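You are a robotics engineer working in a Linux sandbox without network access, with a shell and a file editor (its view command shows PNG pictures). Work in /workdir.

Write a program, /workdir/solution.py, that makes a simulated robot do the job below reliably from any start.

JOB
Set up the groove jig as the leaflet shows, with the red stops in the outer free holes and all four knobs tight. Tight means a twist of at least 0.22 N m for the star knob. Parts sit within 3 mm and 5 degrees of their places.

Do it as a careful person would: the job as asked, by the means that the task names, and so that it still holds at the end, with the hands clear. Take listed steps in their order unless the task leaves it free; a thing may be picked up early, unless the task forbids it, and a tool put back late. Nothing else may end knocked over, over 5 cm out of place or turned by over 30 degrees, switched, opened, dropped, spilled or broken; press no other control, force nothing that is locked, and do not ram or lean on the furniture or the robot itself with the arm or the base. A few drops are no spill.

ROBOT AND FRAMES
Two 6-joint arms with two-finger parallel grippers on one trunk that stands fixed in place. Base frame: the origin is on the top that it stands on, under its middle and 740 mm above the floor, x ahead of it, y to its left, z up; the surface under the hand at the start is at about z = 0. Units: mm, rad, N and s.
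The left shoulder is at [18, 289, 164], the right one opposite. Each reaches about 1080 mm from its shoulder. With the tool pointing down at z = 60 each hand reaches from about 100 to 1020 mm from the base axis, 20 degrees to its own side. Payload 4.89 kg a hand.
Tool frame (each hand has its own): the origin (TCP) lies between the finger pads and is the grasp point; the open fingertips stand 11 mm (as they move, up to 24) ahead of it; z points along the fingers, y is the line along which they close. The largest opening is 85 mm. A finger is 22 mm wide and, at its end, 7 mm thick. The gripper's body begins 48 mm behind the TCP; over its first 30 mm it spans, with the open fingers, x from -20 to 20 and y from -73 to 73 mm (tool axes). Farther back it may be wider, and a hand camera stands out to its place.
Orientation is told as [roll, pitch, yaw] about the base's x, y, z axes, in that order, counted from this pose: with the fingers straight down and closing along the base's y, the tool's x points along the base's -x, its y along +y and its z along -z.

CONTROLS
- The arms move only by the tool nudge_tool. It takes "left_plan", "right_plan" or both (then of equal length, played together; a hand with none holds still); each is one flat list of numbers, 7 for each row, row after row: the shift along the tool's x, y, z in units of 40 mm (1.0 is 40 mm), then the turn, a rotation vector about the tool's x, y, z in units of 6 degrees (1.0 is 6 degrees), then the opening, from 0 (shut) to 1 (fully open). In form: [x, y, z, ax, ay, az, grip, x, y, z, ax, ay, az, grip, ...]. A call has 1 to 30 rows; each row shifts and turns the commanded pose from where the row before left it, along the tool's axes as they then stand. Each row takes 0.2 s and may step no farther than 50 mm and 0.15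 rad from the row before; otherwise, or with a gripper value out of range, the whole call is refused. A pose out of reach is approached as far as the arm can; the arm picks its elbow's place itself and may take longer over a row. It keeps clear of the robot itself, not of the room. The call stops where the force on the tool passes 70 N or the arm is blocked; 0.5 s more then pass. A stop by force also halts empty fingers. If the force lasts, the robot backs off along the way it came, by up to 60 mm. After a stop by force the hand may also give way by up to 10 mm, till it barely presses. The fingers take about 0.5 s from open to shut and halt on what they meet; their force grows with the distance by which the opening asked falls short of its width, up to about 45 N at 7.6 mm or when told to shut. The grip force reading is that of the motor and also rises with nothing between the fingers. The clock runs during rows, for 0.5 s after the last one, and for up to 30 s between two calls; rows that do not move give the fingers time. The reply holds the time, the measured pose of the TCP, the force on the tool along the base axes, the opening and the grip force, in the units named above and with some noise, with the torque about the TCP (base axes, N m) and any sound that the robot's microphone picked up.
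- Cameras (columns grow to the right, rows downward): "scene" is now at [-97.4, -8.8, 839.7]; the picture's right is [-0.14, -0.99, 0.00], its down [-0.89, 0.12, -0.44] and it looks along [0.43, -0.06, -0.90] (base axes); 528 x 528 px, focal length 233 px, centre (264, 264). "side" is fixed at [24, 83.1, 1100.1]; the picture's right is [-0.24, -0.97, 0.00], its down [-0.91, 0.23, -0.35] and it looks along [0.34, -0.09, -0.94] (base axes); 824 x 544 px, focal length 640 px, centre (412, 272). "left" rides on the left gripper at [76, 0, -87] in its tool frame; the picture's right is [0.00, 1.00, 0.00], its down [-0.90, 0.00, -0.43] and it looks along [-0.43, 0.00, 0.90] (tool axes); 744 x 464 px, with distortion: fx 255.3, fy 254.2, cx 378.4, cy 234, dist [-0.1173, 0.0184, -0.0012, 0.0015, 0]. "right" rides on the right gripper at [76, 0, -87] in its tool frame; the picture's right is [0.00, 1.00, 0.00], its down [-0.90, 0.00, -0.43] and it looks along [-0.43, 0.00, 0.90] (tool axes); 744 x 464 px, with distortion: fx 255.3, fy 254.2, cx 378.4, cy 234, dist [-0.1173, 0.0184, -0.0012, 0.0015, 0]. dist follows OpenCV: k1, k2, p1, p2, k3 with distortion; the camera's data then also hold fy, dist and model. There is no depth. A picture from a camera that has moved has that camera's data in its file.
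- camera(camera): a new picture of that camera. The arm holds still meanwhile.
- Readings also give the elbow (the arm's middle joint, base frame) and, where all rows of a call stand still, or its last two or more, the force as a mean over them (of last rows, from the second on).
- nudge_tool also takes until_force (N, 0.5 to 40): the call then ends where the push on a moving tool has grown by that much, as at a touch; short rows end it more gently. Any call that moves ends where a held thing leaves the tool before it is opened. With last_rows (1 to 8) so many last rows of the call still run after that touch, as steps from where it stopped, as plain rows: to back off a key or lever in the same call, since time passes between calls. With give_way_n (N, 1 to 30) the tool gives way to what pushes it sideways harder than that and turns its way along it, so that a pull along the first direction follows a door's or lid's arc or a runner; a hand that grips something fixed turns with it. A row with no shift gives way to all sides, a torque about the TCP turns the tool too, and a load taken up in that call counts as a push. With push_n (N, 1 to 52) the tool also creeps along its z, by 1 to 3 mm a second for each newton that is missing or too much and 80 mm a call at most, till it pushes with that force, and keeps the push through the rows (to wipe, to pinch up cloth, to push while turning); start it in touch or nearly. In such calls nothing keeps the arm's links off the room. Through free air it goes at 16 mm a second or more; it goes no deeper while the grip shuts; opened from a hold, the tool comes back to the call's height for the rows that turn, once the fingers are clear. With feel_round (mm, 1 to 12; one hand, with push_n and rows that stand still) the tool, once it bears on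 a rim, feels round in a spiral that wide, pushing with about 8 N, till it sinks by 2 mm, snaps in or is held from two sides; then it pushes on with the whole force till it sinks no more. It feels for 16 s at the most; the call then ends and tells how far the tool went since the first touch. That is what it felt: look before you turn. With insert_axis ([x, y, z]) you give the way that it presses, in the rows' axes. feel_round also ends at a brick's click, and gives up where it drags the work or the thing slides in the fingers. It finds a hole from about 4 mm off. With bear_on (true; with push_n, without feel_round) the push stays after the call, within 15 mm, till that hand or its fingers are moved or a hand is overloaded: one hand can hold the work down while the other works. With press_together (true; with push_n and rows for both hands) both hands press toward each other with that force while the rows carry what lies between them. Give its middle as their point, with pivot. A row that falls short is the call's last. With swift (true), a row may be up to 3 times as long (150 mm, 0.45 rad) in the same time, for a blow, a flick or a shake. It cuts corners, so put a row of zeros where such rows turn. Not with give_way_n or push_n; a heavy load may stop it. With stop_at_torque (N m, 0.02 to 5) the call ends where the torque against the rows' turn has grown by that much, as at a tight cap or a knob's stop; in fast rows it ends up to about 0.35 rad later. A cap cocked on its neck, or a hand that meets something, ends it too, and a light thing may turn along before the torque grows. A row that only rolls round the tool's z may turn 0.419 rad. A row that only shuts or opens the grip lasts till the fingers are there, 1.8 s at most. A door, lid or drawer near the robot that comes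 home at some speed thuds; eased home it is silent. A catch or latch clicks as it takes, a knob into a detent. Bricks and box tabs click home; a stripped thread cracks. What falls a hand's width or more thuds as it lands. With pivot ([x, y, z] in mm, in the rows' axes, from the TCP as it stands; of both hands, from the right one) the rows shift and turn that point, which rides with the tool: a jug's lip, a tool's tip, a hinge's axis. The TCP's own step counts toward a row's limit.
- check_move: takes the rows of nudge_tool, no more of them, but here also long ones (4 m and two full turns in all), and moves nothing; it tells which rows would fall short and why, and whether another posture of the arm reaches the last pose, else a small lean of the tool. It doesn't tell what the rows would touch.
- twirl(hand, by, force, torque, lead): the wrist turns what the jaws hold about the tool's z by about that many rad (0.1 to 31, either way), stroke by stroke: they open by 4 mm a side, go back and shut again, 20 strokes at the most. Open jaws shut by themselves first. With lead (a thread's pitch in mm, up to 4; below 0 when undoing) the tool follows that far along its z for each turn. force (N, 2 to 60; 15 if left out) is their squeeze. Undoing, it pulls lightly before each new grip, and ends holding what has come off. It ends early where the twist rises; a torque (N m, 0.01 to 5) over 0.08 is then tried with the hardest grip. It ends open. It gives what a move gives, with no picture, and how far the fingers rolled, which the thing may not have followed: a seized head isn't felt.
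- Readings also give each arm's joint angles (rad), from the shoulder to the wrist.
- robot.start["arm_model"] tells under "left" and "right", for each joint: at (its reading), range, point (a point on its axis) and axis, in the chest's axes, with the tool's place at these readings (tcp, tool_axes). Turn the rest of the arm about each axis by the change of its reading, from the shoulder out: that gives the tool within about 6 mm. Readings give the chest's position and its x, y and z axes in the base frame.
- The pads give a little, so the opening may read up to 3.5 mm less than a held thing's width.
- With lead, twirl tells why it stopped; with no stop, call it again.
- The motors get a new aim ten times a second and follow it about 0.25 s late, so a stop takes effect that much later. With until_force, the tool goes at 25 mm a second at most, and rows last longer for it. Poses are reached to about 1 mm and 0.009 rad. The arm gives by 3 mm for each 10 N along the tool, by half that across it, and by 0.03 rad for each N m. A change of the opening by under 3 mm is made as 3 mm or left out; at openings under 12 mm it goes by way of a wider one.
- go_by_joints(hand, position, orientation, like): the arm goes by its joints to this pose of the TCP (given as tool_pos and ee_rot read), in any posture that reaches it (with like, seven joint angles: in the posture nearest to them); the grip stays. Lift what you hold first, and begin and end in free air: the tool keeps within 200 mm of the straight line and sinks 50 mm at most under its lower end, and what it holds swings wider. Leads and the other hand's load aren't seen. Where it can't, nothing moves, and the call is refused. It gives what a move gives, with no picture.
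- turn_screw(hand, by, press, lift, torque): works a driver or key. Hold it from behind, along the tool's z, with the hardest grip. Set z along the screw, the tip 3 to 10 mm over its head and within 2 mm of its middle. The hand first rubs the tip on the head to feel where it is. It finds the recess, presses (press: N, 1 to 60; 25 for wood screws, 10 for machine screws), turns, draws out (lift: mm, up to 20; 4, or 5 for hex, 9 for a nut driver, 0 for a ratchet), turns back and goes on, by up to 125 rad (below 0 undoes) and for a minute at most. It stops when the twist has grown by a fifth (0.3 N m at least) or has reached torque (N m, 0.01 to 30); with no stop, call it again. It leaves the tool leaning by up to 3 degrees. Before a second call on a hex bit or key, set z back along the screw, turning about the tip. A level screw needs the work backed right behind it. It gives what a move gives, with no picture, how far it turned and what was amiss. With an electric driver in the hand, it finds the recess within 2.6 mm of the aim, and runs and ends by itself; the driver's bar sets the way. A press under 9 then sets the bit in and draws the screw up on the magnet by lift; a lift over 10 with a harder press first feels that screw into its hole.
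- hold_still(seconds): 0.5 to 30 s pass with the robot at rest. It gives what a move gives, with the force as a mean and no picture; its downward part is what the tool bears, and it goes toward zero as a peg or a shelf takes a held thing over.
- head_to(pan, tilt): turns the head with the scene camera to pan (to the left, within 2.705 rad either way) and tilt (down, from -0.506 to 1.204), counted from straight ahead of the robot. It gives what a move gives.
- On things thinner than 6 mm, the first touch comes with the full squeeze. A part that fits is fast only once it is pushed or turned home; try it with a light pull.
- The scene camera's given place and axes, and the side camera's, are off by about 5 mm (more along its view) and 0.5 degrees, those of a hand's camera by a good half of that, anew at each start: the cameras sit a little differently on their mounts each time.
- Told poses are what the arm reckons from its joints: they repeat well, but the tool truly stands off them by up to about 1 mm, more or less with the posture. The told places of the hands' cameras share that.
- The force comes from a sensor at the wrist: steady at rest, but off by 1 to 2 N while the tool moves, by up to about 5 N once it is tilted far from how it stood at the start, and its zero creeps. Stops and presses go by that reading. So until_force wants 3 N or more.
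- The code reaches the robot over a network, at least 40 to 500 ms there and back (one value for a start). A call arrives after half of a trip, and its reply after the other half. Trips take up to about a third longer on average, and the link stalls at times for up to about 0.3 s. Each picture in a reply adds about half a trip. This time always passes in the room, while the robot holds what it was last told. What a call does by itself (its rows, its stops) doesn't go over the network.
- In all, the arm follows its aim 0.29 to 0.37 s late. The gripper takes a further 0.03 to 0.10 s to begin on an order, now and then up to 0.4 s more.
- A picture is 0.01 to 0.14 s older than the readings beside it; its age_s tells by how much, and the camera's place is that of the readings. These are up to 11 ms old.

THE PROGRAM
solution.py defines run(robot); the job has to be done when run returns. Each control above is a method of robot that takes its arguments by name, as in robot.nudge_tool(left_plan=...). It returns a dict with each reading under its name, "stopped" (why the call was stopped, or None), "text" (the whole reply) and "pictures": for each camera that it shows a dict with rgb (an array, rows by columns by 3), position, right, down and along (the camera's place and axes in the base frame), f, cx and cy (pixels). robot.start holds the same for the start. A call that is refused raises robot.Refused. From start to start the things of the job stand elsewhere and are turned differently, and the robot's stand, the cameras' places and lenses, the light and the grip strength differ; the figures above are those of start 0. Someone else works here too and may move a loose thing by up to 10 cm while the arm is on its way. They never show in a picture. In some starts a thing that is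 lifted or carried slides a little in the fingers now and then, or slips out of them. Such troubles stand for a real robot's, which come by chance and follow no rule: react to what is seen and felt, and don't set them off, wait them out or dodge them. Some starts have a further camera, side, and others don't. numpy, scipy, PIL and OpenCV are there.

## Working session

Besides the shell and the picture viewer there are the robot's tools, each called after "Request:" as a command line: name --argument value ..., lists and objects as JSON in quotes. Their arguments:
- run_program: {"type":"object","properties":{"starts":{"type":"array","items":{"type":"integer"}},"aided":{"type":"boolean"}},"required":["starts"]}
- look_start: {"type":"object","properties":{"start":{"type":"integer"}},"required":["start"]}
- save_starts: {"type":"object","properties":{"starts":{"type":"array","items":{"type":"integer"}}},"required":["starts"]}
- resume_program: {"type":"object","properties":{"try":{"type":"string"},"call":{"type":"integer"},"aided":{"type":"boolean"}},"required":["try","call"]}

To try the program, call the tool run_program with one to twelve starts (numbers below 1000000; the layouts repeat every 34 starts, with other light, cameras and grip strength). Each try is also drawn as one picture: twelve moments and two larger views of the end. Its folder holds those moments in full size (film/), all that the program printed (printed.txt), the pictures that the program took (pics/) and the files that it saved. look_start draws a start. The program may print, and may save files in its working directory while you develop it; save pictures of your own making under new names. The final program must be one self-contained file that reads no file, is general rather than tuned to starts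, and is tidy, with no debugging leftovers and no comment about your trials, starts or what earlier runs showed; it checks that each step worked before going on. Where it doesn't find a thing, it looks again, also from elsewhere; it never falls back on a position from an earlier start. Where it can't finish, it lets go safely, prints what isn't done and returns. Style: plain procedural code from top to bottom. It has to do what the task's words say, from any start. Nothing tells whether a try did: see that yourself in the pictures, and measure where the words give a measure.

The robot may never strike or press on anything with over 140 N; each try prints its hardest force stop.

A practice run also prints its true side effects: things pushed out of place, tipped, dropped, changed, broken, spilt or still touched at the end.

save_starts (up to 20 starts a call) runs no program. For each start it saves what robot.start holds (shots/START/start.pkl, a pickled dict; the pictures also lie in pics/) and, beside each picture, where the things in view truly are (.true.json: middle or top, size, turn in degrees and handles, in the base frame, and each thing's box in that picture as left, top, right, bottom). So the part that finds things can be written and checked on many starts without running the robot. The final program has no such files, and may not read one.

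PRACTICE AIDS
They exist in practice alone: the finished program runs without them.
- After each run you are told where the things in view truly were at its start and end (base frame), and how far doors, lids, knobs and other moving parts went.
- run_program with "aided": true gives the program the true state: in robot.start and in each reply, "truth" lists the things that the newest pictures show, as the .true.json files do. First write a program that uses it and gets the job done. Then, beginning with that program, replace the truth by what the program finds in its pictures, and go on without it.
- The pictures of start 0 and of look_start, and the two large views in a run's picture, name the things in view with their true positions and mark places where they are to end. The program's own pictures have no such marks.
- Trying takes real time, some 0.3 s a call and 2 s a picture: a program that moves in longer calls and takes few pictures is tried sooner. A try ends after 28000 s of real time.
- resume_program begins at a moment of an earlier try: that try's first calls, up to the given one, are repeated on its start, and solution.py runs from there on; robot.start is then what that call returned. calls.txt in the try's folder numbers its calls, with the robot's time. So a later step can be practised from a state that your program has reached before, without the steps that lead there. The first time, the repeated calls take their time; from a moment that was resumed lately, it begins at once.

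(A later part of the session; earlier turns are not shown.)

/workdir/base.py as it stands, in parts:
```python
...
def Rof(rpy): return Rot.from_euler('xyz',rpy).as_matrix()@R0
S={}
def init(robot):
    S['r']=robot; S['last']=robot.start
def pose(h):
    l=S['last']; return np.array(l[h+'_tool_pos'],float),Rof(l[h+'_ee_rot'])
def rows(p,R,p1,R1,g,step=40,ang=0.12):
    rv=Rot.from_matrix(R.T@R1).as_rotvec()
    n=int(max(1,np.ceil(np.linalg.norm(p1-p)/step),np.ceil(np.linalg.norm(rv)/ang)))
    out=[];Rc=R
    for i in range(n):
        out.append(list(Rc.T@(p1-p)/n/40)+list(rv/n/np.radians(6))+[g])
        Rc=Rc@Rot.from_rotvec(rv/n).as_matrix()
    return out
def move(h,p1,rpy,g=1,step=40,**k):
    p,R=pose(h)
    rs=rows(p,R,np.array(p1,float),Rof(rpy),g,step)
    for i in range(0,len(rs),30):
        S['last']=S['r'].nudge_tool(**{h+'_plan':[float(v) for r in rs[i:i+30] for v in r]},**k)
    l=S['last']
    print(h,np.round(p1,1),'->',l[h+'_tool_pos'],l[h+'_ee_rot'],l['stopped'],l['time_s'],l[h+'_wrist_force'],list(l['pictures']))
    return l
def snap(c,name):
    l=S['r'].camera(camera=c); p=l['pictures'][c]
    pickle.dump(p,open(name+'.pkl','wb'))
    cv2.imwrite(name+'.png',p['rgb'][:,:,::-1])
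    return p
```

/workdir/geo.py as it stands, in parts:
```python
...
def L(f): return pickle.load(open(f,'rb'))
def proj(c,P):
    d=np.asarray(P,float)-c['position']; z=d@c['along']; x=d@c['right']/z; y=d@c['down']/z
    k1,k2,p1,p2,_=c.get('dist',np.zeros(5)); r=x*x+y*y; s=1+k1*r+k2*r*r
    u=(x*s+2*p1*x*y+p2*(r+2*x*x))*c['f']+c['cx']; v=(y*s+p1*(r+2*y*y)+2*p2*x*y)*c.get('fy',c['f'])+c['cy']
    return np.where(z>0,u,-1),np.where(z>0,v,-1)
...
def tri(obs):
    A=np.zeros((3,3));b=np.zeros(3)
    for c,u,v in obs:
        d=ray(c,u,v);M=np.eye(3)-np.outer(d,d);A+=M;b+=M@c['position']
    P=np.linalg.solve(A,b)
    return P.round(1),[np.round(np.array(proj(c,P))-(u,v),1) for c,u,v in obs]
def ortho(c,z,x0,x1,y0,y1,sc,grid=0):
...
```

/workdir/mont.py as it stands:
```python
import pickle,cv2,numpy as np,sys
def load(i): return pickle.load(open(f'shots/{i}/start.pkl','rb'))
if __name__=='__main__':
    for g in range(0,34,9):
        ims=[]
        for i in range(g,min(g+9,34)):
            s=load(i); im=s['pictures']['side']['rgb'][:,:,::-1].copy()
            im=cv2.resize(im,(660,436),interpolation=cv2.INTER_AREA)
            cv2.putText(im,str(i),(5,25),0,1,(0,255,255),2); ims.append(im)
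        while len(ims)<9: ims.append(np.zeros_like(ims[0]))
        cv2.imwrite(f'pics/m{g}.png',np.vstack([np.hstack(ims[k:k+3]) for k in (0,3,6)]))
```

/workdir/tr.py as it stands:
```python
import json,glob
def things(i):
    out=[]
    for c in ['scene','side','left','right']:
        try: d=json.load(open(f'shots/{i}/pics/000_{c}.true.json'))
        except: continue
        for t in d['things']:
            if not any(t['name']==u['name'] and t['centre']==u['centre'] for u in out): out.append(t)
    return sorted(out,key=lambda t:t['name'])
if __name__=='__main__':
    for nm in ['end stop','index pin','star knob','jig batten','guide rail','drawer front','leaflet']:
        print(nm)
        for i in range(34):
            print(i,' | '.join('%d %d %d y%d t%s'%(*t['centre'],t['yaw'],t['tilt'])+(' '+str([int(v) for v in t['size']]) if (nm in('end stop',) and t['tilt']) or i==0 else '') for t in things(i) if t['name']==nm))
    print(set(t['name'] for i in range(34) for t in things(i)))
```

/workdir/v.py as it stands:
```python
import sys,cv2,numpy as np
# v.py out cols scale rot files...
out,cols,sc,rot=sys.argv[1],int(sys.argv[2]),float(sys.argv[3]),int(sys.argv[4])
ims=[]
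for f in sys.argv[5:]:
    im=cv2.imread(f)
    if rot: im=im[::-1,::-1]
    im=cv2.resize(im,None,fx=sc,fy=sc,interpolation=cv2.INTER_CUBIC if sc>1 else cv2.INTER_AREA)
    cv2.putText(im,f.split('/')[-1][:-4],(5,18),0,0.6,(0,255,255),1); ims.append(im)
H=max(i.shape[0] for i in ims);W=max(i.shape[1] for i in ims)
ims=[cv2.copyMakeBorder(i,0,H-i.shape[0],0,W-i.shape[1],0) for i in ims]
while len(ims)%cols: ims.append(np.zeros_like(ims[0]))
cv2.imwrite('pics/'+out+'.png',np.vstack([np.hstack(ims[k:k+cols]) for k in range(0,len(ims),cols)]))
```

View /workdir/pics/a.png

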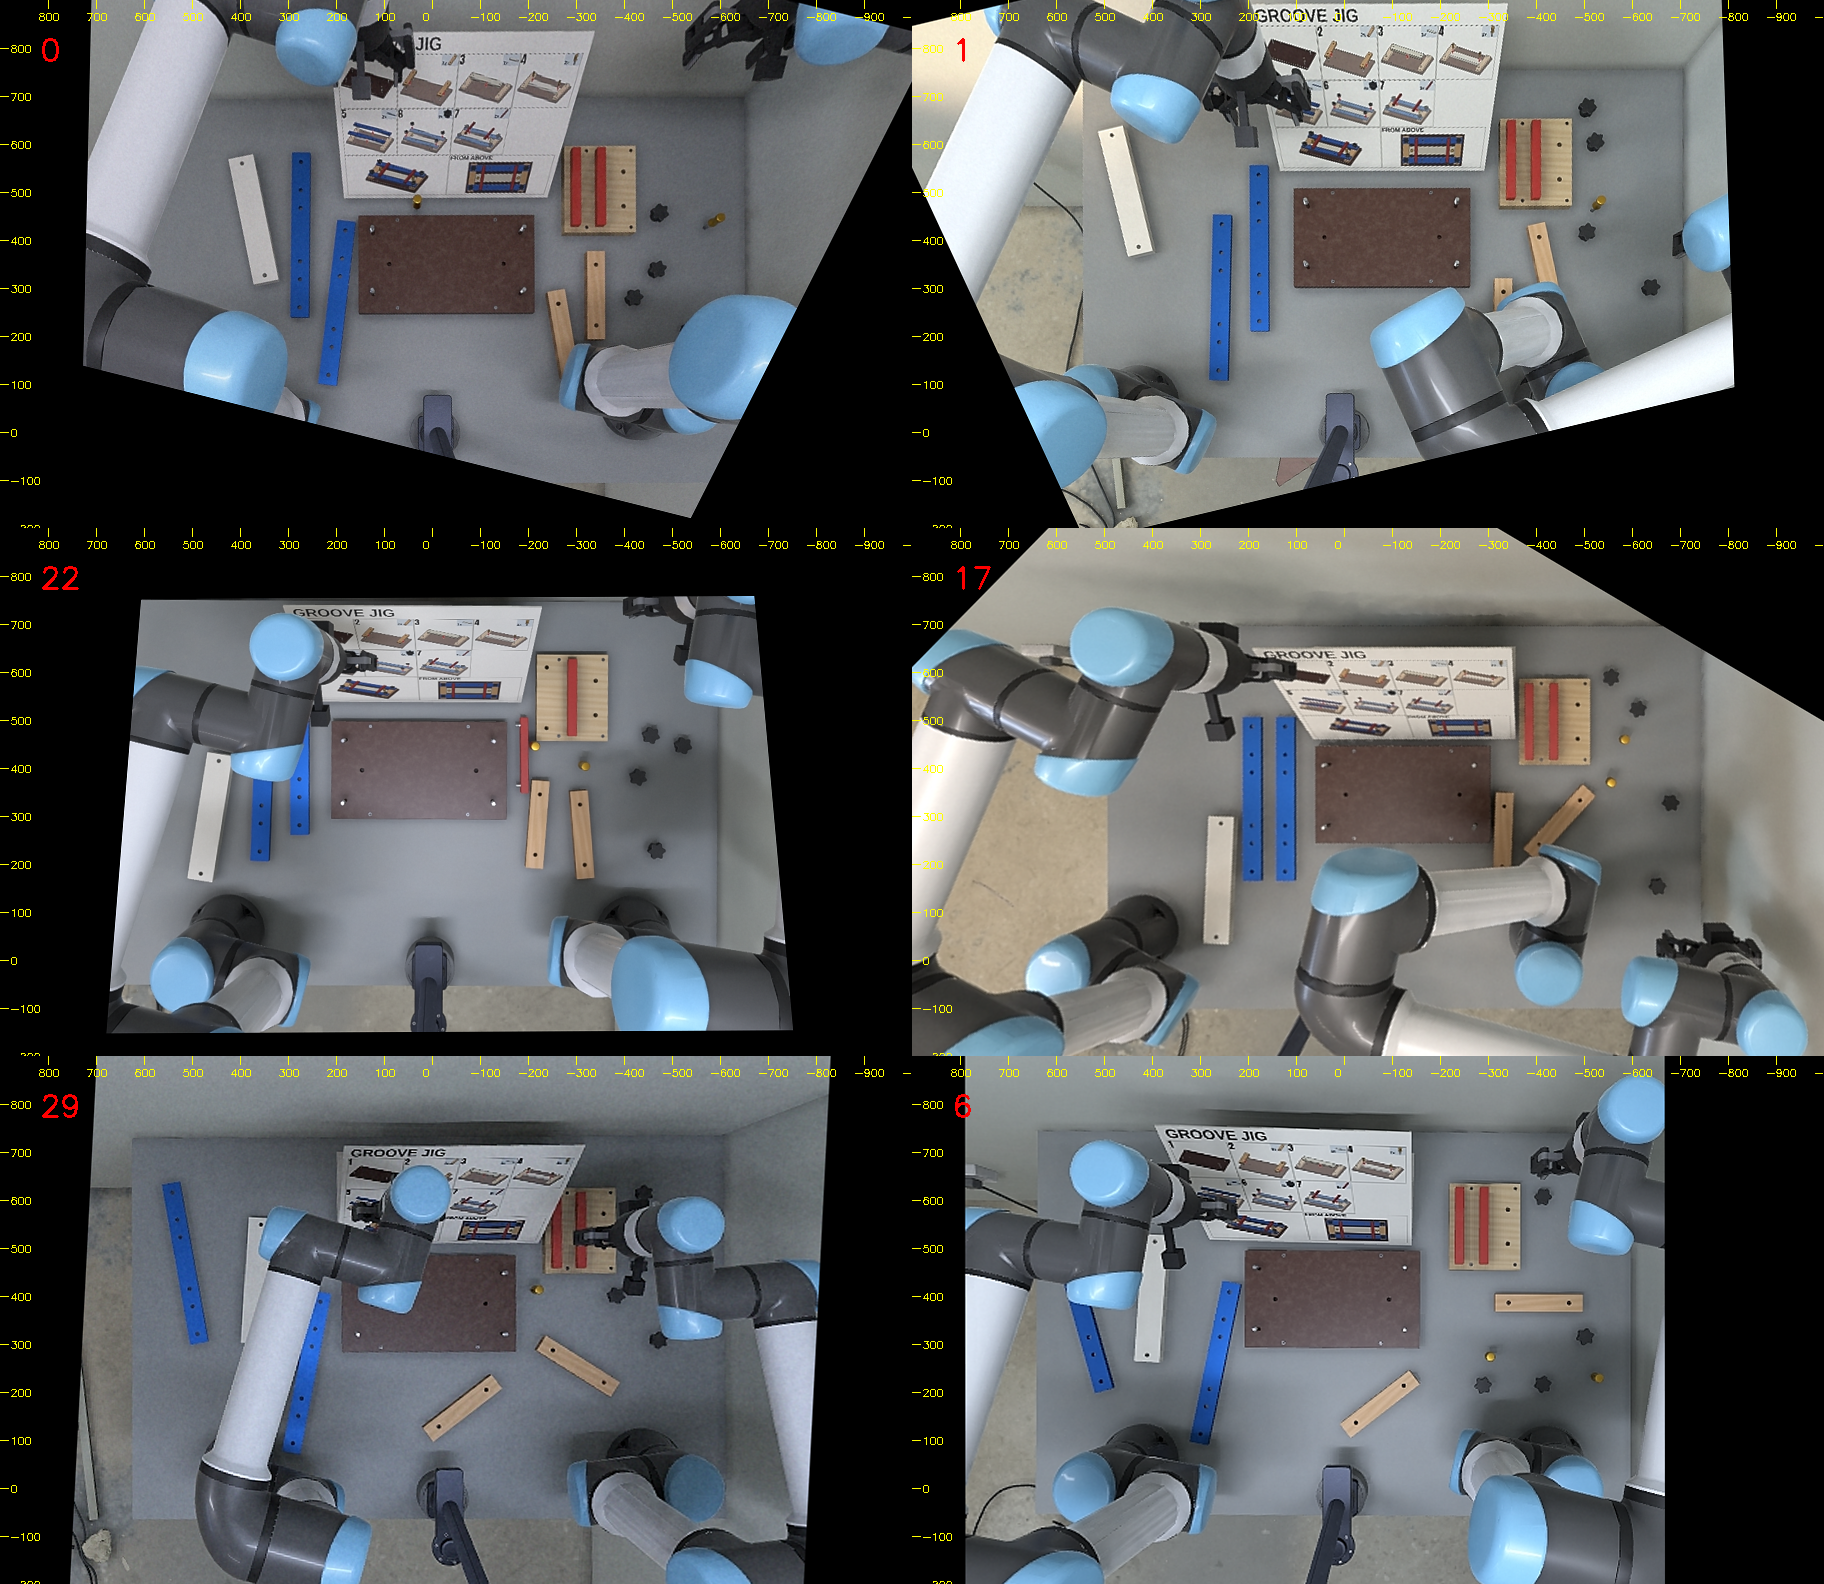

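```bash
cd /workdir
cat base.py > solution.py; cat >> solution.py <<'E'
def run(robot):
    init(robot)
    T=[400,-300,200]
    move('right',T,[0,0,0])
    for i in range(4): move('right',T,[0,0,0])
    for i in range(2):
        l=S['last']=robot.nudge_tool(right_plan=[0,0,0,0,0,0,1]); print('zero',l['right_tool_pos'],l['right_ee_rot'])
    for i in range(6):
        l=S['last']=robot.nudge_tool(right_plan=[0.3/40,0,0,0,0,0,1]); print('x.3',l['right_tool_pos'],l['right_ee_rot'])
    for i in range(6):
        l=S['last']=robot.nudge_tool(right_plan=[-0.3/40,0,0,0,0,0,1]); print('x-.3',l['right_tool_pos'],l['right_ee_rot'])
    for i in range(4):
        l=S['last']=robot.nudge_tool(right_plan=[0,0,0,0,0,.02,1]); print('rz.002',l['right_tool_pos'],l['right_ee_rot'])
    for i in range(4):
        l=S['last']=robot.nudge_tool(right_plan=[0,0,0,0,.02,0,1]); print('ry.002',l['right_tool_pos'],l['right_ee_rot'])
    def chk(p1,rpy,h='right'):
        p,R=pose(h); rs=rows(p,R,np.array(p1,float),Rof(rpy),0.6,4000,7)
        l=robot.check_move(**{h+'_plan':[float(v) for r in rs for v in r]})
        print(p1,rpy,l['text'][:400].replace('\n',' | '))
        return l
    print(chk([260,-420,20],[0,0,3.1-.7-3.14]).keys())
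    for d in (200,180,160,140):
        chk([60+d,-420,20],[0,0,2.0])
    chk([158,-369,20],[0,0.5,2.0])
    def look(h,target,dist,rpy,name):
        R=Rof(rpy); c=np.array(target,float)-dist*(R@np.array([0.1,0,0.995]))
        move(h,c-R@np.array([76,0,-87.]),rpy); snap(h,name)
    move('right',[330,-60,150],[0,0,0])
    look('right',[335,-130,45],95,[0,-0.5,0],'stud')
    move('right',[330,-90,150],[0,0,0]);
    move('right',[450,-150,100],[0,0,0]); snap('right','stop')
    move('right',[450,-260,100],[0,0,0]); snap('right','stop2')
    move('right',[300,-420,100],[0,-0.6,0]); 
    move('right',[330,-425,30],[0,-0.6,0]); snap('right','knob')
    move('right',[330,-425,100],[0,-0.6,0])
    move('right',[350,-308,100],[0,-0.6,0]); move('right',[350,-308,50],[0,-0.6,0]); snap('right','pin')
E
cat > kin.py <<'E'
import numpy as np
from scipy.spatial.transform import Rotation as Rot
R0=np.diag([-1.,1,-1])
def caps(h,p,R):
    s=1 if h=='right' else -1
    B=np.array([60,-420*s,164.]); z=R[:,2]; w=p-242*z
    d=w[:2]-B[:2]; D=np.hypot(*d); th=np.arctan2(d[1],d[0])-s*np.arcsin(134/D)
    f=np.array([np.cos(th),np.sin(th),0]); n=s*np.array([-f[1],f[0],0]); up=np.array([0,0,1.])
    a=s*np.cross(z,n); a/=np.linalg.norm(a)
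    w2=w-100*a; w1=w2-127*n
    r,hh=(w1-B)@f,w1[2]-B[2]; L=np.hypot(r,hh)
    al=np.arctan2(hh,r)+np.arccos((425**2+L*L-392**2)/(2*425*L))
    e=B+425*(np.cos(al)*f+np.sin(al)*up)
    return [(B-up*164,B-up*100,75),(B-up*100,B+up*15,60),(B,B+n*150,60),(B+n*138,e+n*138,50),(e+n*150,e+n*0,60),(e+7*n,w1,42),(w1-20*n,w2,42),(w2-20*a,w,42),(w-20*z,p-110*z,42)],e
if __name__=='__main__':
    from geo import *; from mont import load
    ims=[]
    for i in (22,17,29,4):
        s=load(i); c=s['pictures']['side']; im=c['rgb'][:,:,::-1].copy()
        for h in ('left','right'):
            cs,e=caps(h,np.array(s[h+'_tool_pos']),Rot.from_euler('xyz',s[h+'_ee_rot']).as_matrix()@R0); print(e,s[h+'_elbow'])
            m=np.zeros(im.shape[:2],np.uint8)
            D=np.random.randn(200,3);D/=np.linalg.norm(D,axis=1)[:,None]
            for a,b,r in cs:
                u,v=proj(c,np.vstack([a+D*r,b+D*r])); cv2.fillConvexPoly(m,cv2.convexHull(np.c_[u,v].astype('i4')),255)
            cv2.drawContours(im,cv2.findContours(m,cv2.RETR_LIST,1)[0],-1,(0,0,255))
        ims.append(im)
    cv2.imwrite('pics/a.png',np.vstack([np.hstack(ims[k:k+2]) for k in (0,2)]))
E
python3 kin.py
```

```text
[151.22450659 397.20585955 578.46775093] [150.1, 389.9, 577.9]
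[ 181.36367605 -438.9097704   570.86395603] [183.1, -432.0, 571.0]
[185.20522889 355.8065542  565.03348012] [182.0, 350.0, 565.0]
[ 119.94753052 -145.83270589  483.1607564 ] [127.0, -148.2, 484.1]
[113.40809804 403.80421025 585.31967846] [110.9, 396.9, 585.0]
[  37.40755483 -422.36459146  588.39249537] [36.9, -415.0, 587.9]
[140.89761731 389.68687398 580.12701175] [138.0, 382.9, 579.9]
[ -30.76124564 -214.5387862   524.79507468] [-24.0, -211.9, 525.0]
```

Request:
run_program --starts '[22]'

```text
start 22: the program ran to its end; ended at 49 s after 48 calls; force stops 0; side effects: none; picture: runs/005_start22/film.png
truly, at the start (base frame, mm): drawer front middle [298.0, 453.0, 9.0], turned -9.0 degrees; jig batten middle [286.0, -219.0, 10.0], turned -94.0 degrees; guide rail middle [431.0, 272.0, 5.0], turned -180.0 degrees; end stop middle [427.0, -188.0, 9.0], turned 89.0 degrees; index pin middle [449.0, -209.0, 29.0], turned 7.0 degrees; jig batten middle [266.0, -311.0, 10.0], turned -85.0 degrees; guide rail middle [376.0, 347.0, 5.0], turned -2.0 degrees; end stop middle [546.0, -286.0, 26.0], turned -90.0 degrees; index pin middle [409.0, -308.0, 29.0], turned 36.0 degrees; star knob middle [384.0, -425.0, 12.0], turned -50.0 degrees; star knob middle [470.0, -450.0, 12.0], turned 134.0 degrees; star knob middle [233.0, -463.0, 12.0], turned 34.0 degrees; star knob middle [449.0, -516.0, 12.0], turned 134.0 degrees; leaflet middle [633.0, 24.0, 133.0], turned -90.0 degrees
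truly, at the end (base frame, mm): drawer front middle [298.0, 453.0, 9.0], turned -9.0 degrees; jig batten middle [286.0, -219.0, 10.0], turned -94.0 degrees; guide rail middle [431.0, 272.0, 5.0], turned -180.0 degrees; end stop middle [427.0, -188.0, 9.0], turned 89.0 degrees; index pin middle [449.0, -209.0, 29.0], turned 7.0 degrees; jig batten middle [266.0, -311.0, 10.0], turned -85.0 degrees; guide rail middle [376.0, 347.0, 5.0], turned -2.0 degrees; end stop middle [546.0, -286.0, 26.0], turned -90.0 degrees; index pin middle [409.0, -308.0, 29.0], turned 36.0 degrees; star knob middle [384.0, -425.0, 12.0], turned -50.0 degrees; star knob middle [470.0, -450.0, 12.0], turned 134.0 degrees; star knob middle [233.0, -463.0, 12.0], turned 34.0 degrees; star knob middle [449.0, -516.0, 12.0], turned 134.0 degrees; leaflet middle [633.0, 24.0, 133.0], turned -90.0 degrees
]
[260, -420, 20] [0, 0, -0.7399999999999998] right hand would fall short: row 1 (row 1: the arm would meet the robot's body; short by 52.0 mm and 0.157 rad; no clear posture reaches the last pose from here; it does with the tool turned by [-0.017, 0.262, 0.0] rad about the base axes)
dict_keys(['stopped', 'text', 'right hand would fall short', 'pictures'])
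[260, -420, 20] [0, 0, 2.0] right hand would fall short: row 1 (row 1: the arm would meet the robot's body; short by 48.0 mm and 0.367 rad; another posture of the arm reaches the last pose)
[240, -420, 20] [0, 0, 2.0] right hand would fall short: row 1 (row 1: the arm would meet the robot's body; short by 61.0 mm and 0.454 rad; no clear posture reaches the last pose from here; it does with the tool turned by [-0.244, 0.087, 0.0] rad about the base axes)
[220, -420, 20] [0, 0, 2.0] right hand would fall short: row 1 (row 1: the arm would meet the robot's body; short by 74.0 mm and 0.524 rad; no clear posture reaches the last pose from here; it does with the tool turned by [-0.209, 0.471, 0.0] rad about the base axes)
[200, -420, 20] [0, 0, 2.0] right hand would fall short: row 1 (row 1: the arm would meet the robot's body; short by 95.0 mm and 0.646 rad; no clear posture reaches the last pose from here)
[158, -369, 20] [0, 0.5, 2.0] right hand would fall short: row 1 (row 1: the arm would meet the robot's body; short by 89.0 mm and 0.593 rad; no clear posture reaches the last pose from here)
right [330 -60 150] -> [329.7, -59.7, 149.4] [-0.002, -0.002, 0.0] None 33.6 [-0.5, -0.9, -0.6] []
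right [ 406.4 -130.    92.6] -> [407.7, -130.5, 92.3] [0.003, -0.496, 0.002] None 35.4 [-0.4, 0.8, -0.7] []
right [330 -90 150] -> [329.0, -89.0, 150.3] [0.002, -0.005, -0.005] None 37.7 [-0.5, -0.2, -0.7] []
right [ 450 -150  100] -> [450.9, -150.2, 100.0] [-0.003, 0.0, 0.004] None 39.5 [-0.6, -0.6, -0.4] []
right [ 450 -260  100] -> [448.7, -259.6, 99.9] [0.009, -0.002, -0.004] None 41.4 [-0.5, 0.1, -0.6] []
right [ 300 -420  100] -> [360.7, -355.8, 100.6] [-0.005, -0.36, 0.004] None 43.4 [-0.3, 0.5, -0.5] []
right [ 330 -425   30] -> [360.8, -355.7, 100.5] [-0.005, -0.358, 0.002] None 44.5 [-0.3, 0.8, -0.8] []
right [ 330 -425  100] -> [359.6, -356.8, 100.2] [-0.005, -0.358, 0.002] None 46.0 [-0.1, 0.4, -0.4] []
right [ 350 -308  100] -> [359.7, -356.8, 100.3] [-0.005, -0.358, 0.002] None 47.0 [-0.1, 0.4, -0.6] []
right [ 350 -308   50] -> [359.7, -356.8, 100.3] [-0.005, -0.358, 0.002] None 48.1 [-0.3, 0.4, -0.6] []
```

View /workdir/pics/a.png

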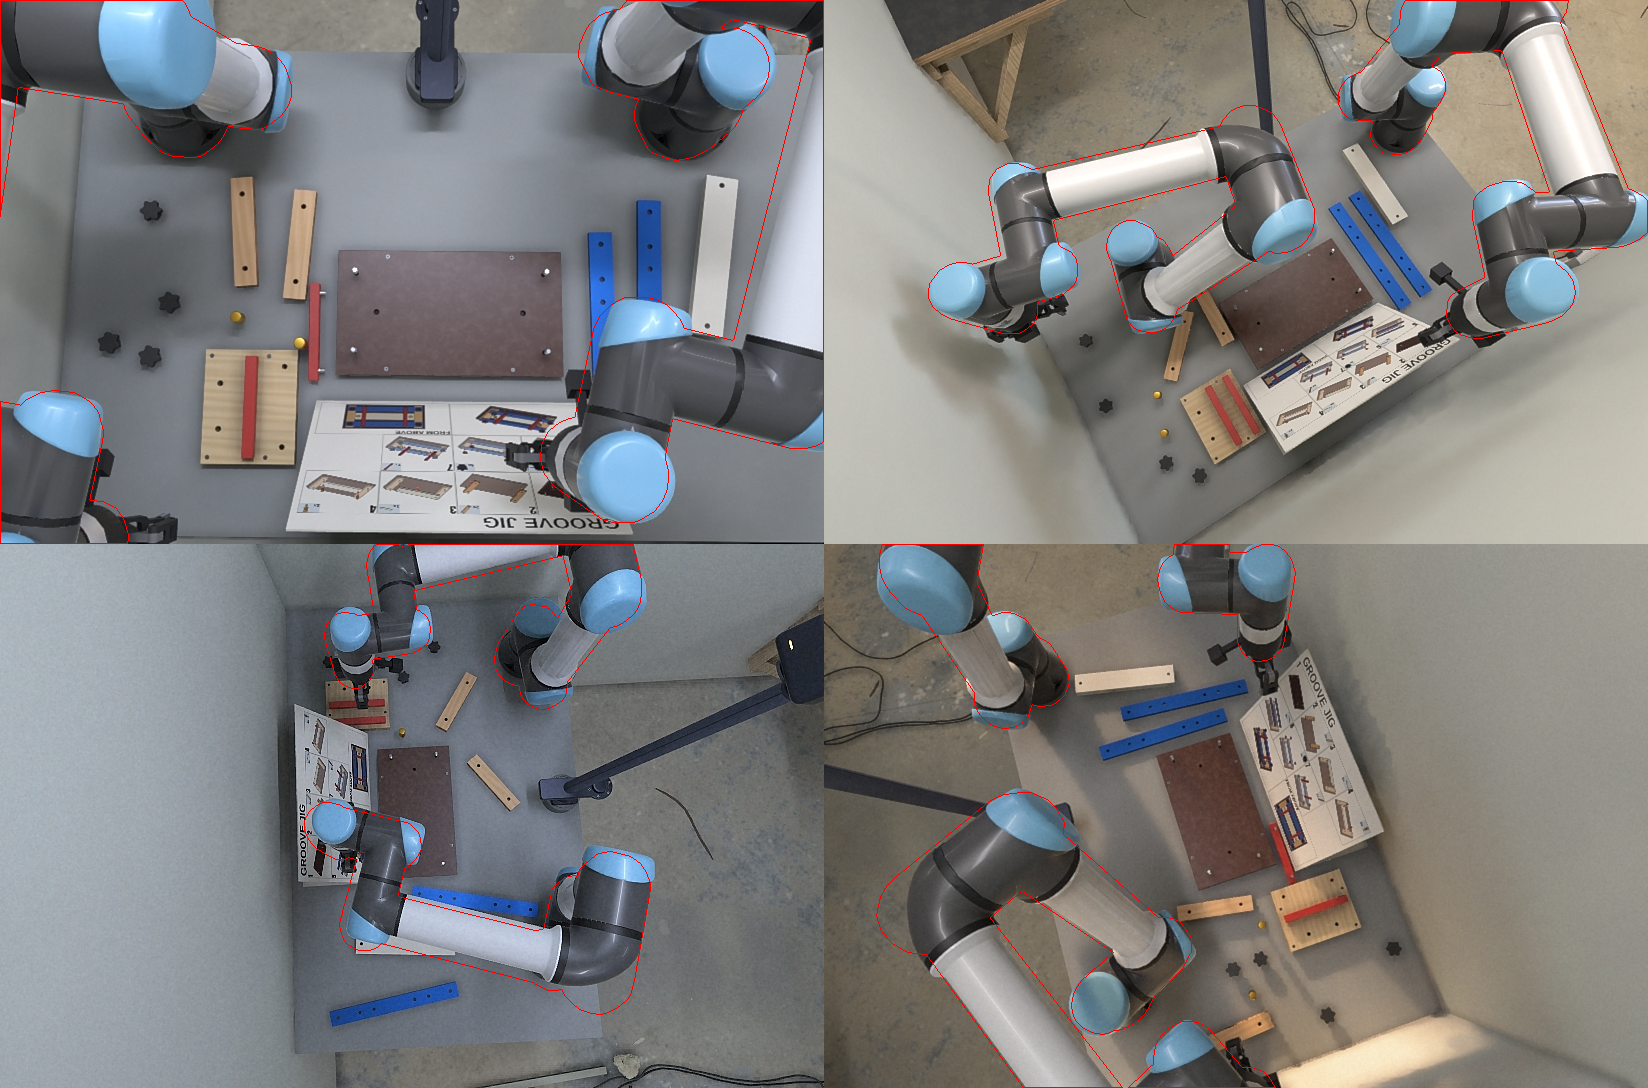

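```bash
cd /workdir; R=runs/005_start22; head -27 $R/printed.txt | cut -c1-110; python3 - <<'E'
import cv2,numpy as np
R='runs/005_start22/'
a=cv2.imread(R+'stud.png')[::-1,::-1]; b=cv2.imread(R+'stop.png')[::-1,::-1]; c=cv2.imread(R+'knob.png')[::-1,::-1]
f=lambda im,s:cv2.resize(im,None,fx=s,fy=s,interpolation=cv2.INTER_CUBIC)
cv2.imwrite('pics/a.png',np.hstack([f(a[264:464,292:452],3),f(b[164:464,330:630],2),f(c[164:464,200:560],2)]))
E
```

```text
right [ 400 -300  200] -> [399.3, -299.7, 200.3] [-0.002, -0.004, 0.0] None 2.4 [-0.7, -0.1, -0.6] []
right [ 400 -300  200] -> [400.6, -299.5, 200.0] [0.0, 0.0, 0.0] None 3.4 [-0.4, -0.1, -0.4] []
right [ 400 -300  200] -> [400.7, -300.7, 200.4] [0.0, -0.002, 0.0] None 4.5 [-0.5, -0.8, 0.0] []
right [ 400 -300  200] -> [399.2, -299.5, 199.1] [0.0, 0.009, 0.0] None 5.5 [-0.7, -0.4, -0.2] []
right [ 400 -300  200] -> [400.4, -300.5, 200.2] [0.0, -0.002, 0.0] None 6.6 [-0.4, -0.7, -0.9] []
zero [400.3, -300.5, 200.2] [0.0, -0.002, 0.0]
zero [400.3, -300.5, 200.2] [0.0, 0.0, 0.0]
x.3 [400.3, -300.5, 200.2] [0.0, -0.002, 0.0]
x.3 [400.3, -300.5, 200.2] [0.0, 0.0, 0.0]
x.3 [399.2, -300.7, 200.4] [0.0, -0.002, 0.0]
x.3 [399.2, -300.7, 200.4] [0.0, -0.002, 0.0]
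x.3 [399.2, -300.7, 200.4] [0.0, -0.002, 0.0]
x.3 [398.4, -300.8, 200.0] [0.0, -0.002, 0.0]
x-.3 [398.4, -300.8, 200.0] [0.0, -0.002, 0.0]
x-.3 [399.4, -300.7, 200.0] [0.0, -0.002, 0.0]
x-.3 [399.4, -300.7, 200.0] [0.0, -0.002, 0.0]
x-.3 [399.4, -300.7, 200.0] [0.0, -0.002, 0.0]
x-.3 [400.1, -300.5, 201.1] [0.0, 0.0, 0.0]
x-.3 [400.0, -300.6, 201.0] [0.0, -0.002, 0.0]
rz.002 [400.0, -300.6, 201.0] [0.0, -0.002, 0.0]
rz.002 [400.0, -300.6, 201.0] [0.0, 0.0, 0.0]
rz.002 [400.0, -300.6, 200.9] [0.0, 0.0, -0.009]
rz.002 [400.0, -300.6, 200.9] [0.0, -0.002, -0.009]
ry.002 [400.0, -300.6, 200.9] [0.0, -0.002, -0.009]
ry.002 [400.0, -300.6, 201.0] [0.0, -0.002, -0.009]
ry.002 [400.0, -300.6, 201.0] [0.0, -0.002, -0.009]
ry.002 [400.0, -300.6, 200.9] [0.0, 0.009, -0.009]
```

View /workdir/pics/a.png

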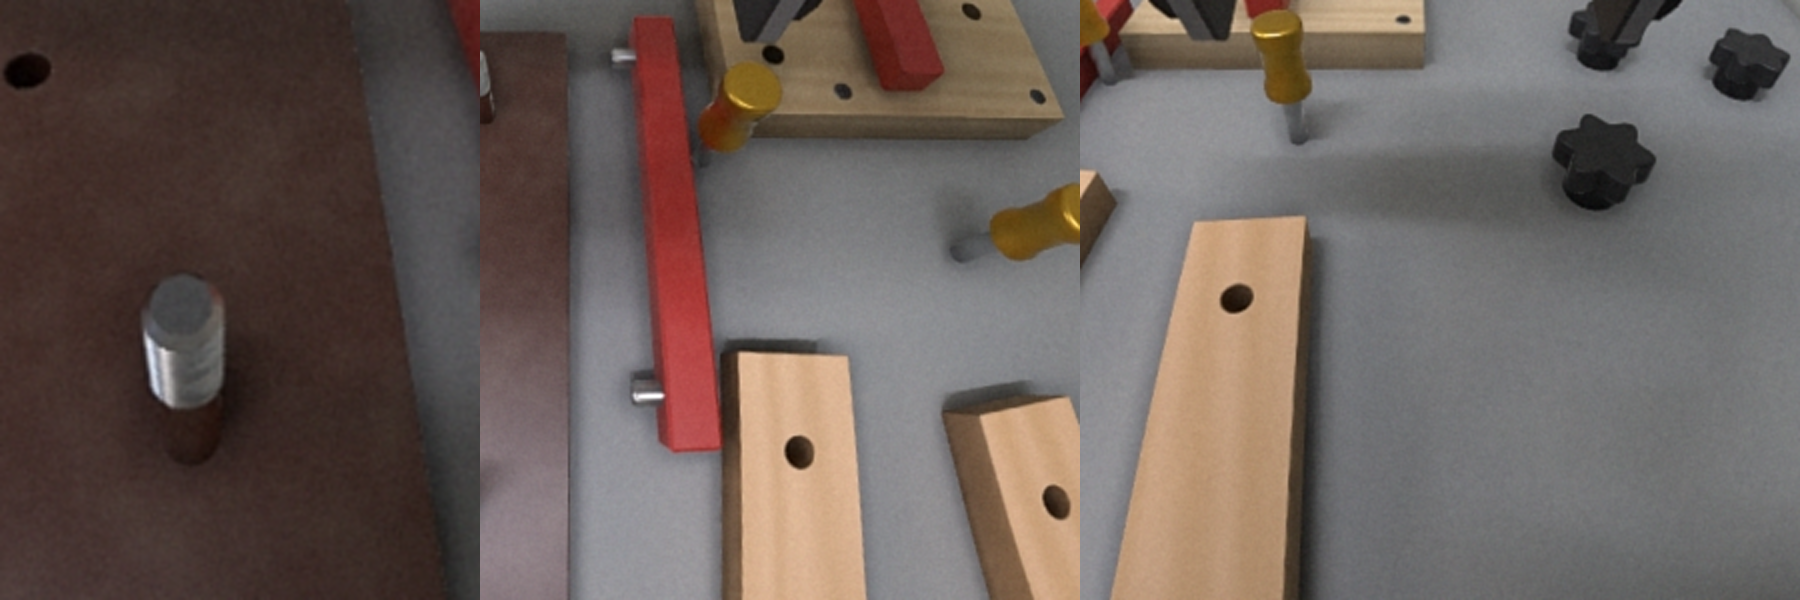

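```bash
cd /workdir; cat base.py > solution.py; cat >> solution.py <<'E'
def run(robot):
    init(robot)
    h='right'
    C=list(pose(h))
    def mv(p1,rpy,tag,step=40,hold=0,**k):
        rs=rows(C[0],C[1],np.array(p1,float),Rof(rpy),1,step)+[[0,0,0,0,0,0,1]]*hold
        l=S['last']=robot.nudge_tool(right_plan=[float(v) for r in rs for v in r],**k)
        C[0]=np.array(p1,float);C[1]=Rof(rpy)
        print(tag,(np.array(l[h+'_tool_pos'])-p1).round(1),((np.array(l[h+'_ee_rot'])-rpy)*1000).round(0),l['time_s'],l['stopped'] or '')
    T=np.array([400,-200,150.]); Z=np.zeros(3)
    rng=np.random.default_rng(0)
    mv(T,Z,'first')
    for d in (2,5,20):
      for i in range(4):
        u=rng.normal(size=3);u*=d/np.linalg.norm(u)
        mv(T+u,Z,f'out{d}'); mv(T,Z,'  back')
    for a in (0.015,0.05):
      for i in range(3):
        u=rng.normal(size=3);u*=a/np.linalg.norm(u)
        mv(T+[0,0,3],u,f'rot{a}'); mv(T,Z,'  back')
    for i in range(8):
        mv(T-[0,0,2*i+2],Z,'down2')
    for i in range(4):
        mv(T-[0,0,10*i+26],Z,'down10 slow',step=1,until_force=5)
E
```

```text
(no output)
```

Request:
run_program --starts '[0]'

```text
start 0: the program ran to its end; ended at 58 s after 49 calls; force stops 0; side effects: none; picture: runs/006_start0/film.png
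truly, at the start (base frame, mm): drawer front middle [438.0, 369.0, 9.0], turned -169.0 degrees; jig batten middle [202.0, -264.0, 10.0], turned -81.0 degrees; guide rail middle [269.0, 199.0, 5.0], turned -7.0 degrees; end stop middle [496.0, -286.0, 26.0], turned -90.0 degrees; index pin middle [463.0, 35.0, 29.0], turned -97.0 degrees; jig batten middle [281.0, -331.0, 10.0], turned -90.0 degrees; guide rail middle [410.0, 274.0, 5.0], turned -1.0 degrees; end stop middle [496.0, -336.0, 26.0], turned -90.0 degrees; index pin middle [424.0, -562.0, 29.0], turned -120.0 degrees; star knob middle [448.0, -461.0, 12.0], turned 70.0 degrees; star knob middle [333.0, -455.0, 12.0], turned 162.0 degrees; star knob middle [276.0, -408.0, 12.0], turned -87.0 degrees; leaflet middle [583.0, -26.0, 133.0], turned -90.0 degrees
truly, at the end (base frame, mm): drawer front middle [438.0, 369.0, 9.0], turned -169.0 degrees; jig batten middle [202.0, -264.0, 10.0], turned -81.0 degrees; guide rail middle [269.0, 199.0, 5.0], turned -7.0 degrees; end stop middle [496.0, -286.0, 26.0], turned -90.0 degrees; index pin middle [463.0, 35.0, 29.0], turned -97.0 degrees; jig batten middle [281.0, -331.0, 10.0], turned -90.0 degrees; guide rail middle [410.0, 274.0, 5.0], turned -1.0 degrees; end stop middle [496.0, -336.0, 26.0], turned -90.0 degrees; index pin middle [424.0, -562.0, 29.0], turned -120.0 degrees; star knob middle [448.0, -461.0, 12.0], turned 70.0 degrees; star knob middle [333.0, -455.0, 12.0], turned 162.0 degrees; star knob middle [210.0, -522.0, 12.0], turned -120.0 degrees; star knob middle [276.0, -408.0, 12.0], turned -87.0 degrees; leaflet middle [583.0, -26.0, 133.0], turned -90.0 degrees
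first [-0.3  0.1  0.1] [-5.  2.  2.] 2.4 
out2 [-0.2 -0.5  0.2] [-2.  2.  2.] 3.4 
  back [ 0.   0.1 -0.1] [-2.  2.  2.] 4.5 
out2 [-0.7 -0.4 -0.2] [-2.  2.  2.] 5.5 
  back [ 0.  -0.1 -0.1] [-2.  2.  2.] 6.5 
out2 [-0.5 -0.5 -0.3] [-2.  2.  2.] 7.5 
  back [-0.1 -0.3 -0.1] [-2.  2.  2.] 8.5 
out2 [-0.2 -0.  -0.3] [-2.  2.  2.] 9.5 
  back [ 0.3 -0.3 -0.2] [-2.  2.  2.] 10.5 
out5 [ 0.4 -0.2  0.1] [-2.  2.  2.] 11.5 
  back [ 0.  -0.3 -0.5] [-2.  3.  2.] 12.6 
out5 [-0.3  0.   0.1] [-2.  2.  2.] 13.6 
  back [-0.2 -0.4 -0.5] [-2.  3.  2.] 14.6 
out5 [-0.4  0.1  0.4] [-2.  2.  2.] 15.5 
  back [-0.3 -0.6 -0.4] [-2.  2.  2.] 16.6 
out5 [-0.1 -0.1  0.1] [-2.  3.  2.] 17.6 
  back [ 0.5 -0.5  0.4] [-2.  2.  2.] 18.6 
out20 [ 0.2 -0.5  0.1] [-2.  3.  2.] 19.5 
  back [ 0.  -0.2  0. ] [-2.  0.  2.] 20.5 
out20 [-0.3 -0.4  0. ] [0. 0. 2.] 21.5 
  back [-0.1 -0.5 -0.3] [-3.  3.  2.] 22.5 
out20 [-0.  -0.1 -0.4] [-2.  2.  2.] 23.5 
  back [-0.5 -0.6 -0.1] [-2.  3.  2.] 24.5 
out20 [ 0.1 -0.1 -0.1] [-2.  3.  2.] 25.5 
  back [-0.5 -0.5 -0.5] [-2.  2.  2.] 26.5 
rot0.015 [-0.3 -0.2 -0.5] [-1.  5. -1.] 27.5 
  back [-0.2 -0.1 -0.4] [-2.  2.  2.] 28.5 
rot0.015 [-0.1 -0.4 -0.1] [-4.  1.  2.] 29.5 
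  back [-0.4 -0.3 -0.4] [-1.  2.  2.] 30.5 
rot0.015 [-0.3 -0.3 -0.4] [-4.  3. -2.] 31.5 
  back [-0.3 -0.3 -0.4] [-1.  2.  2.] 32.6 
rot0.05 [-0.1 -0.3 -0.2] [-1.  0. -3.] 33.6 
  back [-0.3 -0.2  0. ] [-2.  2.  2.] 34.6 
rot0.05 [ 0.  -0.6  0.3] [ 0. -3.  1.] 35.6 
  back [0.2 0.  0.4] [2. 0. 0.] 36.7 
rot0.05 [0.1 0.2 0.2] [-0. -3.  2.] 37.7 
  back [-0.2 -0.1  0.4] [ 0. -2.  0.] 38.8 
down2 [ 0.  -0.2  0.3] [2. 0. 0.] 39.8 
down2 [-0.3 -0.3  0. ] [2. 0. 0.] 40.8 
down2 [ 0.3 -0.2 -0.1] [2. 0. 0.] 41.8 
down2 [ 0.  -0.3  0.1] [2. 0. 0.] 42.8 
down2 [ 0.1 -0.1 -0.2] [2. 0. 0.] 43.8 
down2 [ 0.  -0.5 -0.1] [2. 0. 0.] 44.8 
down2 [ 0.  -0.3 -0.3] [2. 0. 0.] 45.8 
down2 [-0.1 -0.3 -0.1] [2. 0. 0.] 46.8 
down10 slow [ 0.1 -0.2 -0.3] [2. 0. 0.] 49.6 
down10 slow [ 0.  -0.2 -0.4] [2. 0. 0.] 52.4 
down10 slow [ 0.2 -0.3 -0.2] [2. 0. 0.] 55.2 
down10 slow [ 0.2 -0.3  0.2] [2. 0. 0.] 58.0
```

```bash
cd /workdir
python3 - <<'E'
from geo import *
from mont import load
R='runs/004_start0/'
C={n:L(R+n+'.pkl') for n in 'plate0 plate1 rails0 rails1 stops0 pin0 knob0 bat0'.split()}
def o(n,x,y,ox=0,oy=0):
    x-=ox;y-=oy
    return C[n],743-((x+.5)/1.25-.5),463-((y+.5)/1.25-.5)
p0=lambda x,y:o('plate0',x,y);p1=lambda x,y:o('plate1',x,y,930);r0=lambda x,y:o('rails0',x,y,0,580);r1=lambda x,y:o('rails1',x,y,930,580)
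s0=lambda x,y:o('stops0',x,y);b0=lambda x,y:o('bat0',x,y,930,580);k0=lambda x,y:o('knob0',x,y,0,580);n0=lambda x,y:o('pin0',x,y,930,0)
s=load(0)['pictures']
print('bl',tri([r1(1510,863),r0(543,786),p1(1165,177)]))
print('br',tri([s0(346,341),b0(1310,788),k0(143,803),n0(1065,254)]))
print('back l',tri([r1(1478,712),r0(524,686)]))
print('back r',tri([s0(375,163),b0(1326,688)]))
print('top r',tri([(s['side'],514,61),(s['right'],567,330),(s['scene'],297,145)]))
print('top l',tri([(s['left'],459,373),(s['scene'],183,151)]))
a=C['stops0']['rgb'][::-1,::-1,::-1]; b=L('runs/005_start22/knob.pkl')['rgb'][::-1,::-1,::-1]; 
f=lambda im,s:cv2.resize(np.ascontiguousarray(im),None,fx=s,fy=s,interpolation=cv2.INTER_CUBIC)
c=C['knob0']
k=ortho(c,19.5,308,358,-480,-430,10,10)
cv2.imwrite('pics/a.png',np.hstack([k,f(b[160:260,270:330],5),f(b[190:290,420:520],5),f(C['knob0']['rgb'][::-1,::-1,::-1][165:265,480:570],5)]))
E
```

```text
bl (array([488.4, 177.5,   6.6]), [array([0.3, 0.2]), array([-0.3,  0.1]), array([ 0.1, -0.2])])
br (array([ 488. , -234.8,    1.5]), [array([ 1.5, -1.5]), array([-0.5, -0.9]), array([-0.2,  2.2]), array([-0.6,  0.4])])
back l (array([679.5, 176.9,   2. ]), [array([ 0.1, -0.1]), array([-0.,  0.])])
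back r (array([ 681.7, -234.1,   -2.4]), [array([0.7, 0.3]), array([-0.5, -0.2])])
top r (array([ 638.5, -235.8,  263.8]), [array([-1.8,  0.4]), array([0.8, 1.7]), array([0.8, 0.3])])
top l (array([646.8, 178.7, 269.4]), [array([-3.6, 10. ]), array([-0.5,  2.2])])
```

View /workdir/pics/a.png

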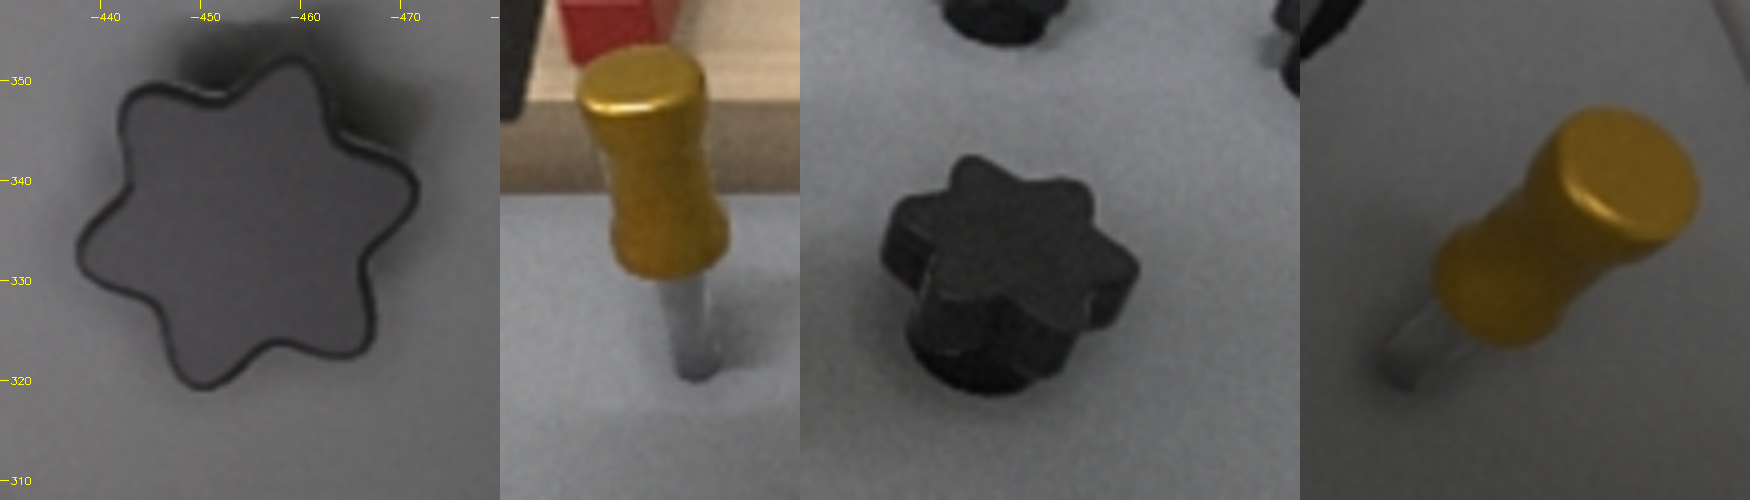

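```bash
cd /workdir
mkdir -p src; cat base.py kin.py | sed '/^if __name__/,$d' > solution.py; cat >> solution.py <<'E'
def run(robot):
    init(robot)
    move('right',[480,-300,250],[0,0,0])
    rng=np.random.default_rng(1); out=[]
    p,R=pose('right')
    for i in range(500):
        az=rng.uniform(-0.9,1.6); u=np.array([np.cos(az),np.sin(az),0])
        z=rng.choice([25,45,100,170,250]); tilt=rng.uniform(0,0.8)*(rng.random()>.2); ta=az+rng.uniform(-1.3,1.3)
        lean=Rot.from_rotvec(tilt*np.array([-np.sin(ta),np.cos(ta),0])).as_matrix()
        yaw=az-0.4+rng.uniform(-2.3,2.6)
        if abs(yaw)>3.0: continue
        R1=lean@Rof([0,0,yaw]); a=np.array([60,-420,z])+u*380; b=np.array([60,-420,z])+u*60
        g=rng.choice([0.3,0.6,1.0])
        rs=rows(p,R,a,R1,g,4000,7)+rows(a,R1,b,R1,g,4000,7)
        l=robot.check_move(right_plan=[float(v) for r in rs for v in r])
        out.append((a,b,R1,g,l['text']))
    pickle.dump(out,open('chk.pkl','wb'))
E
```

```text
(no output)
```

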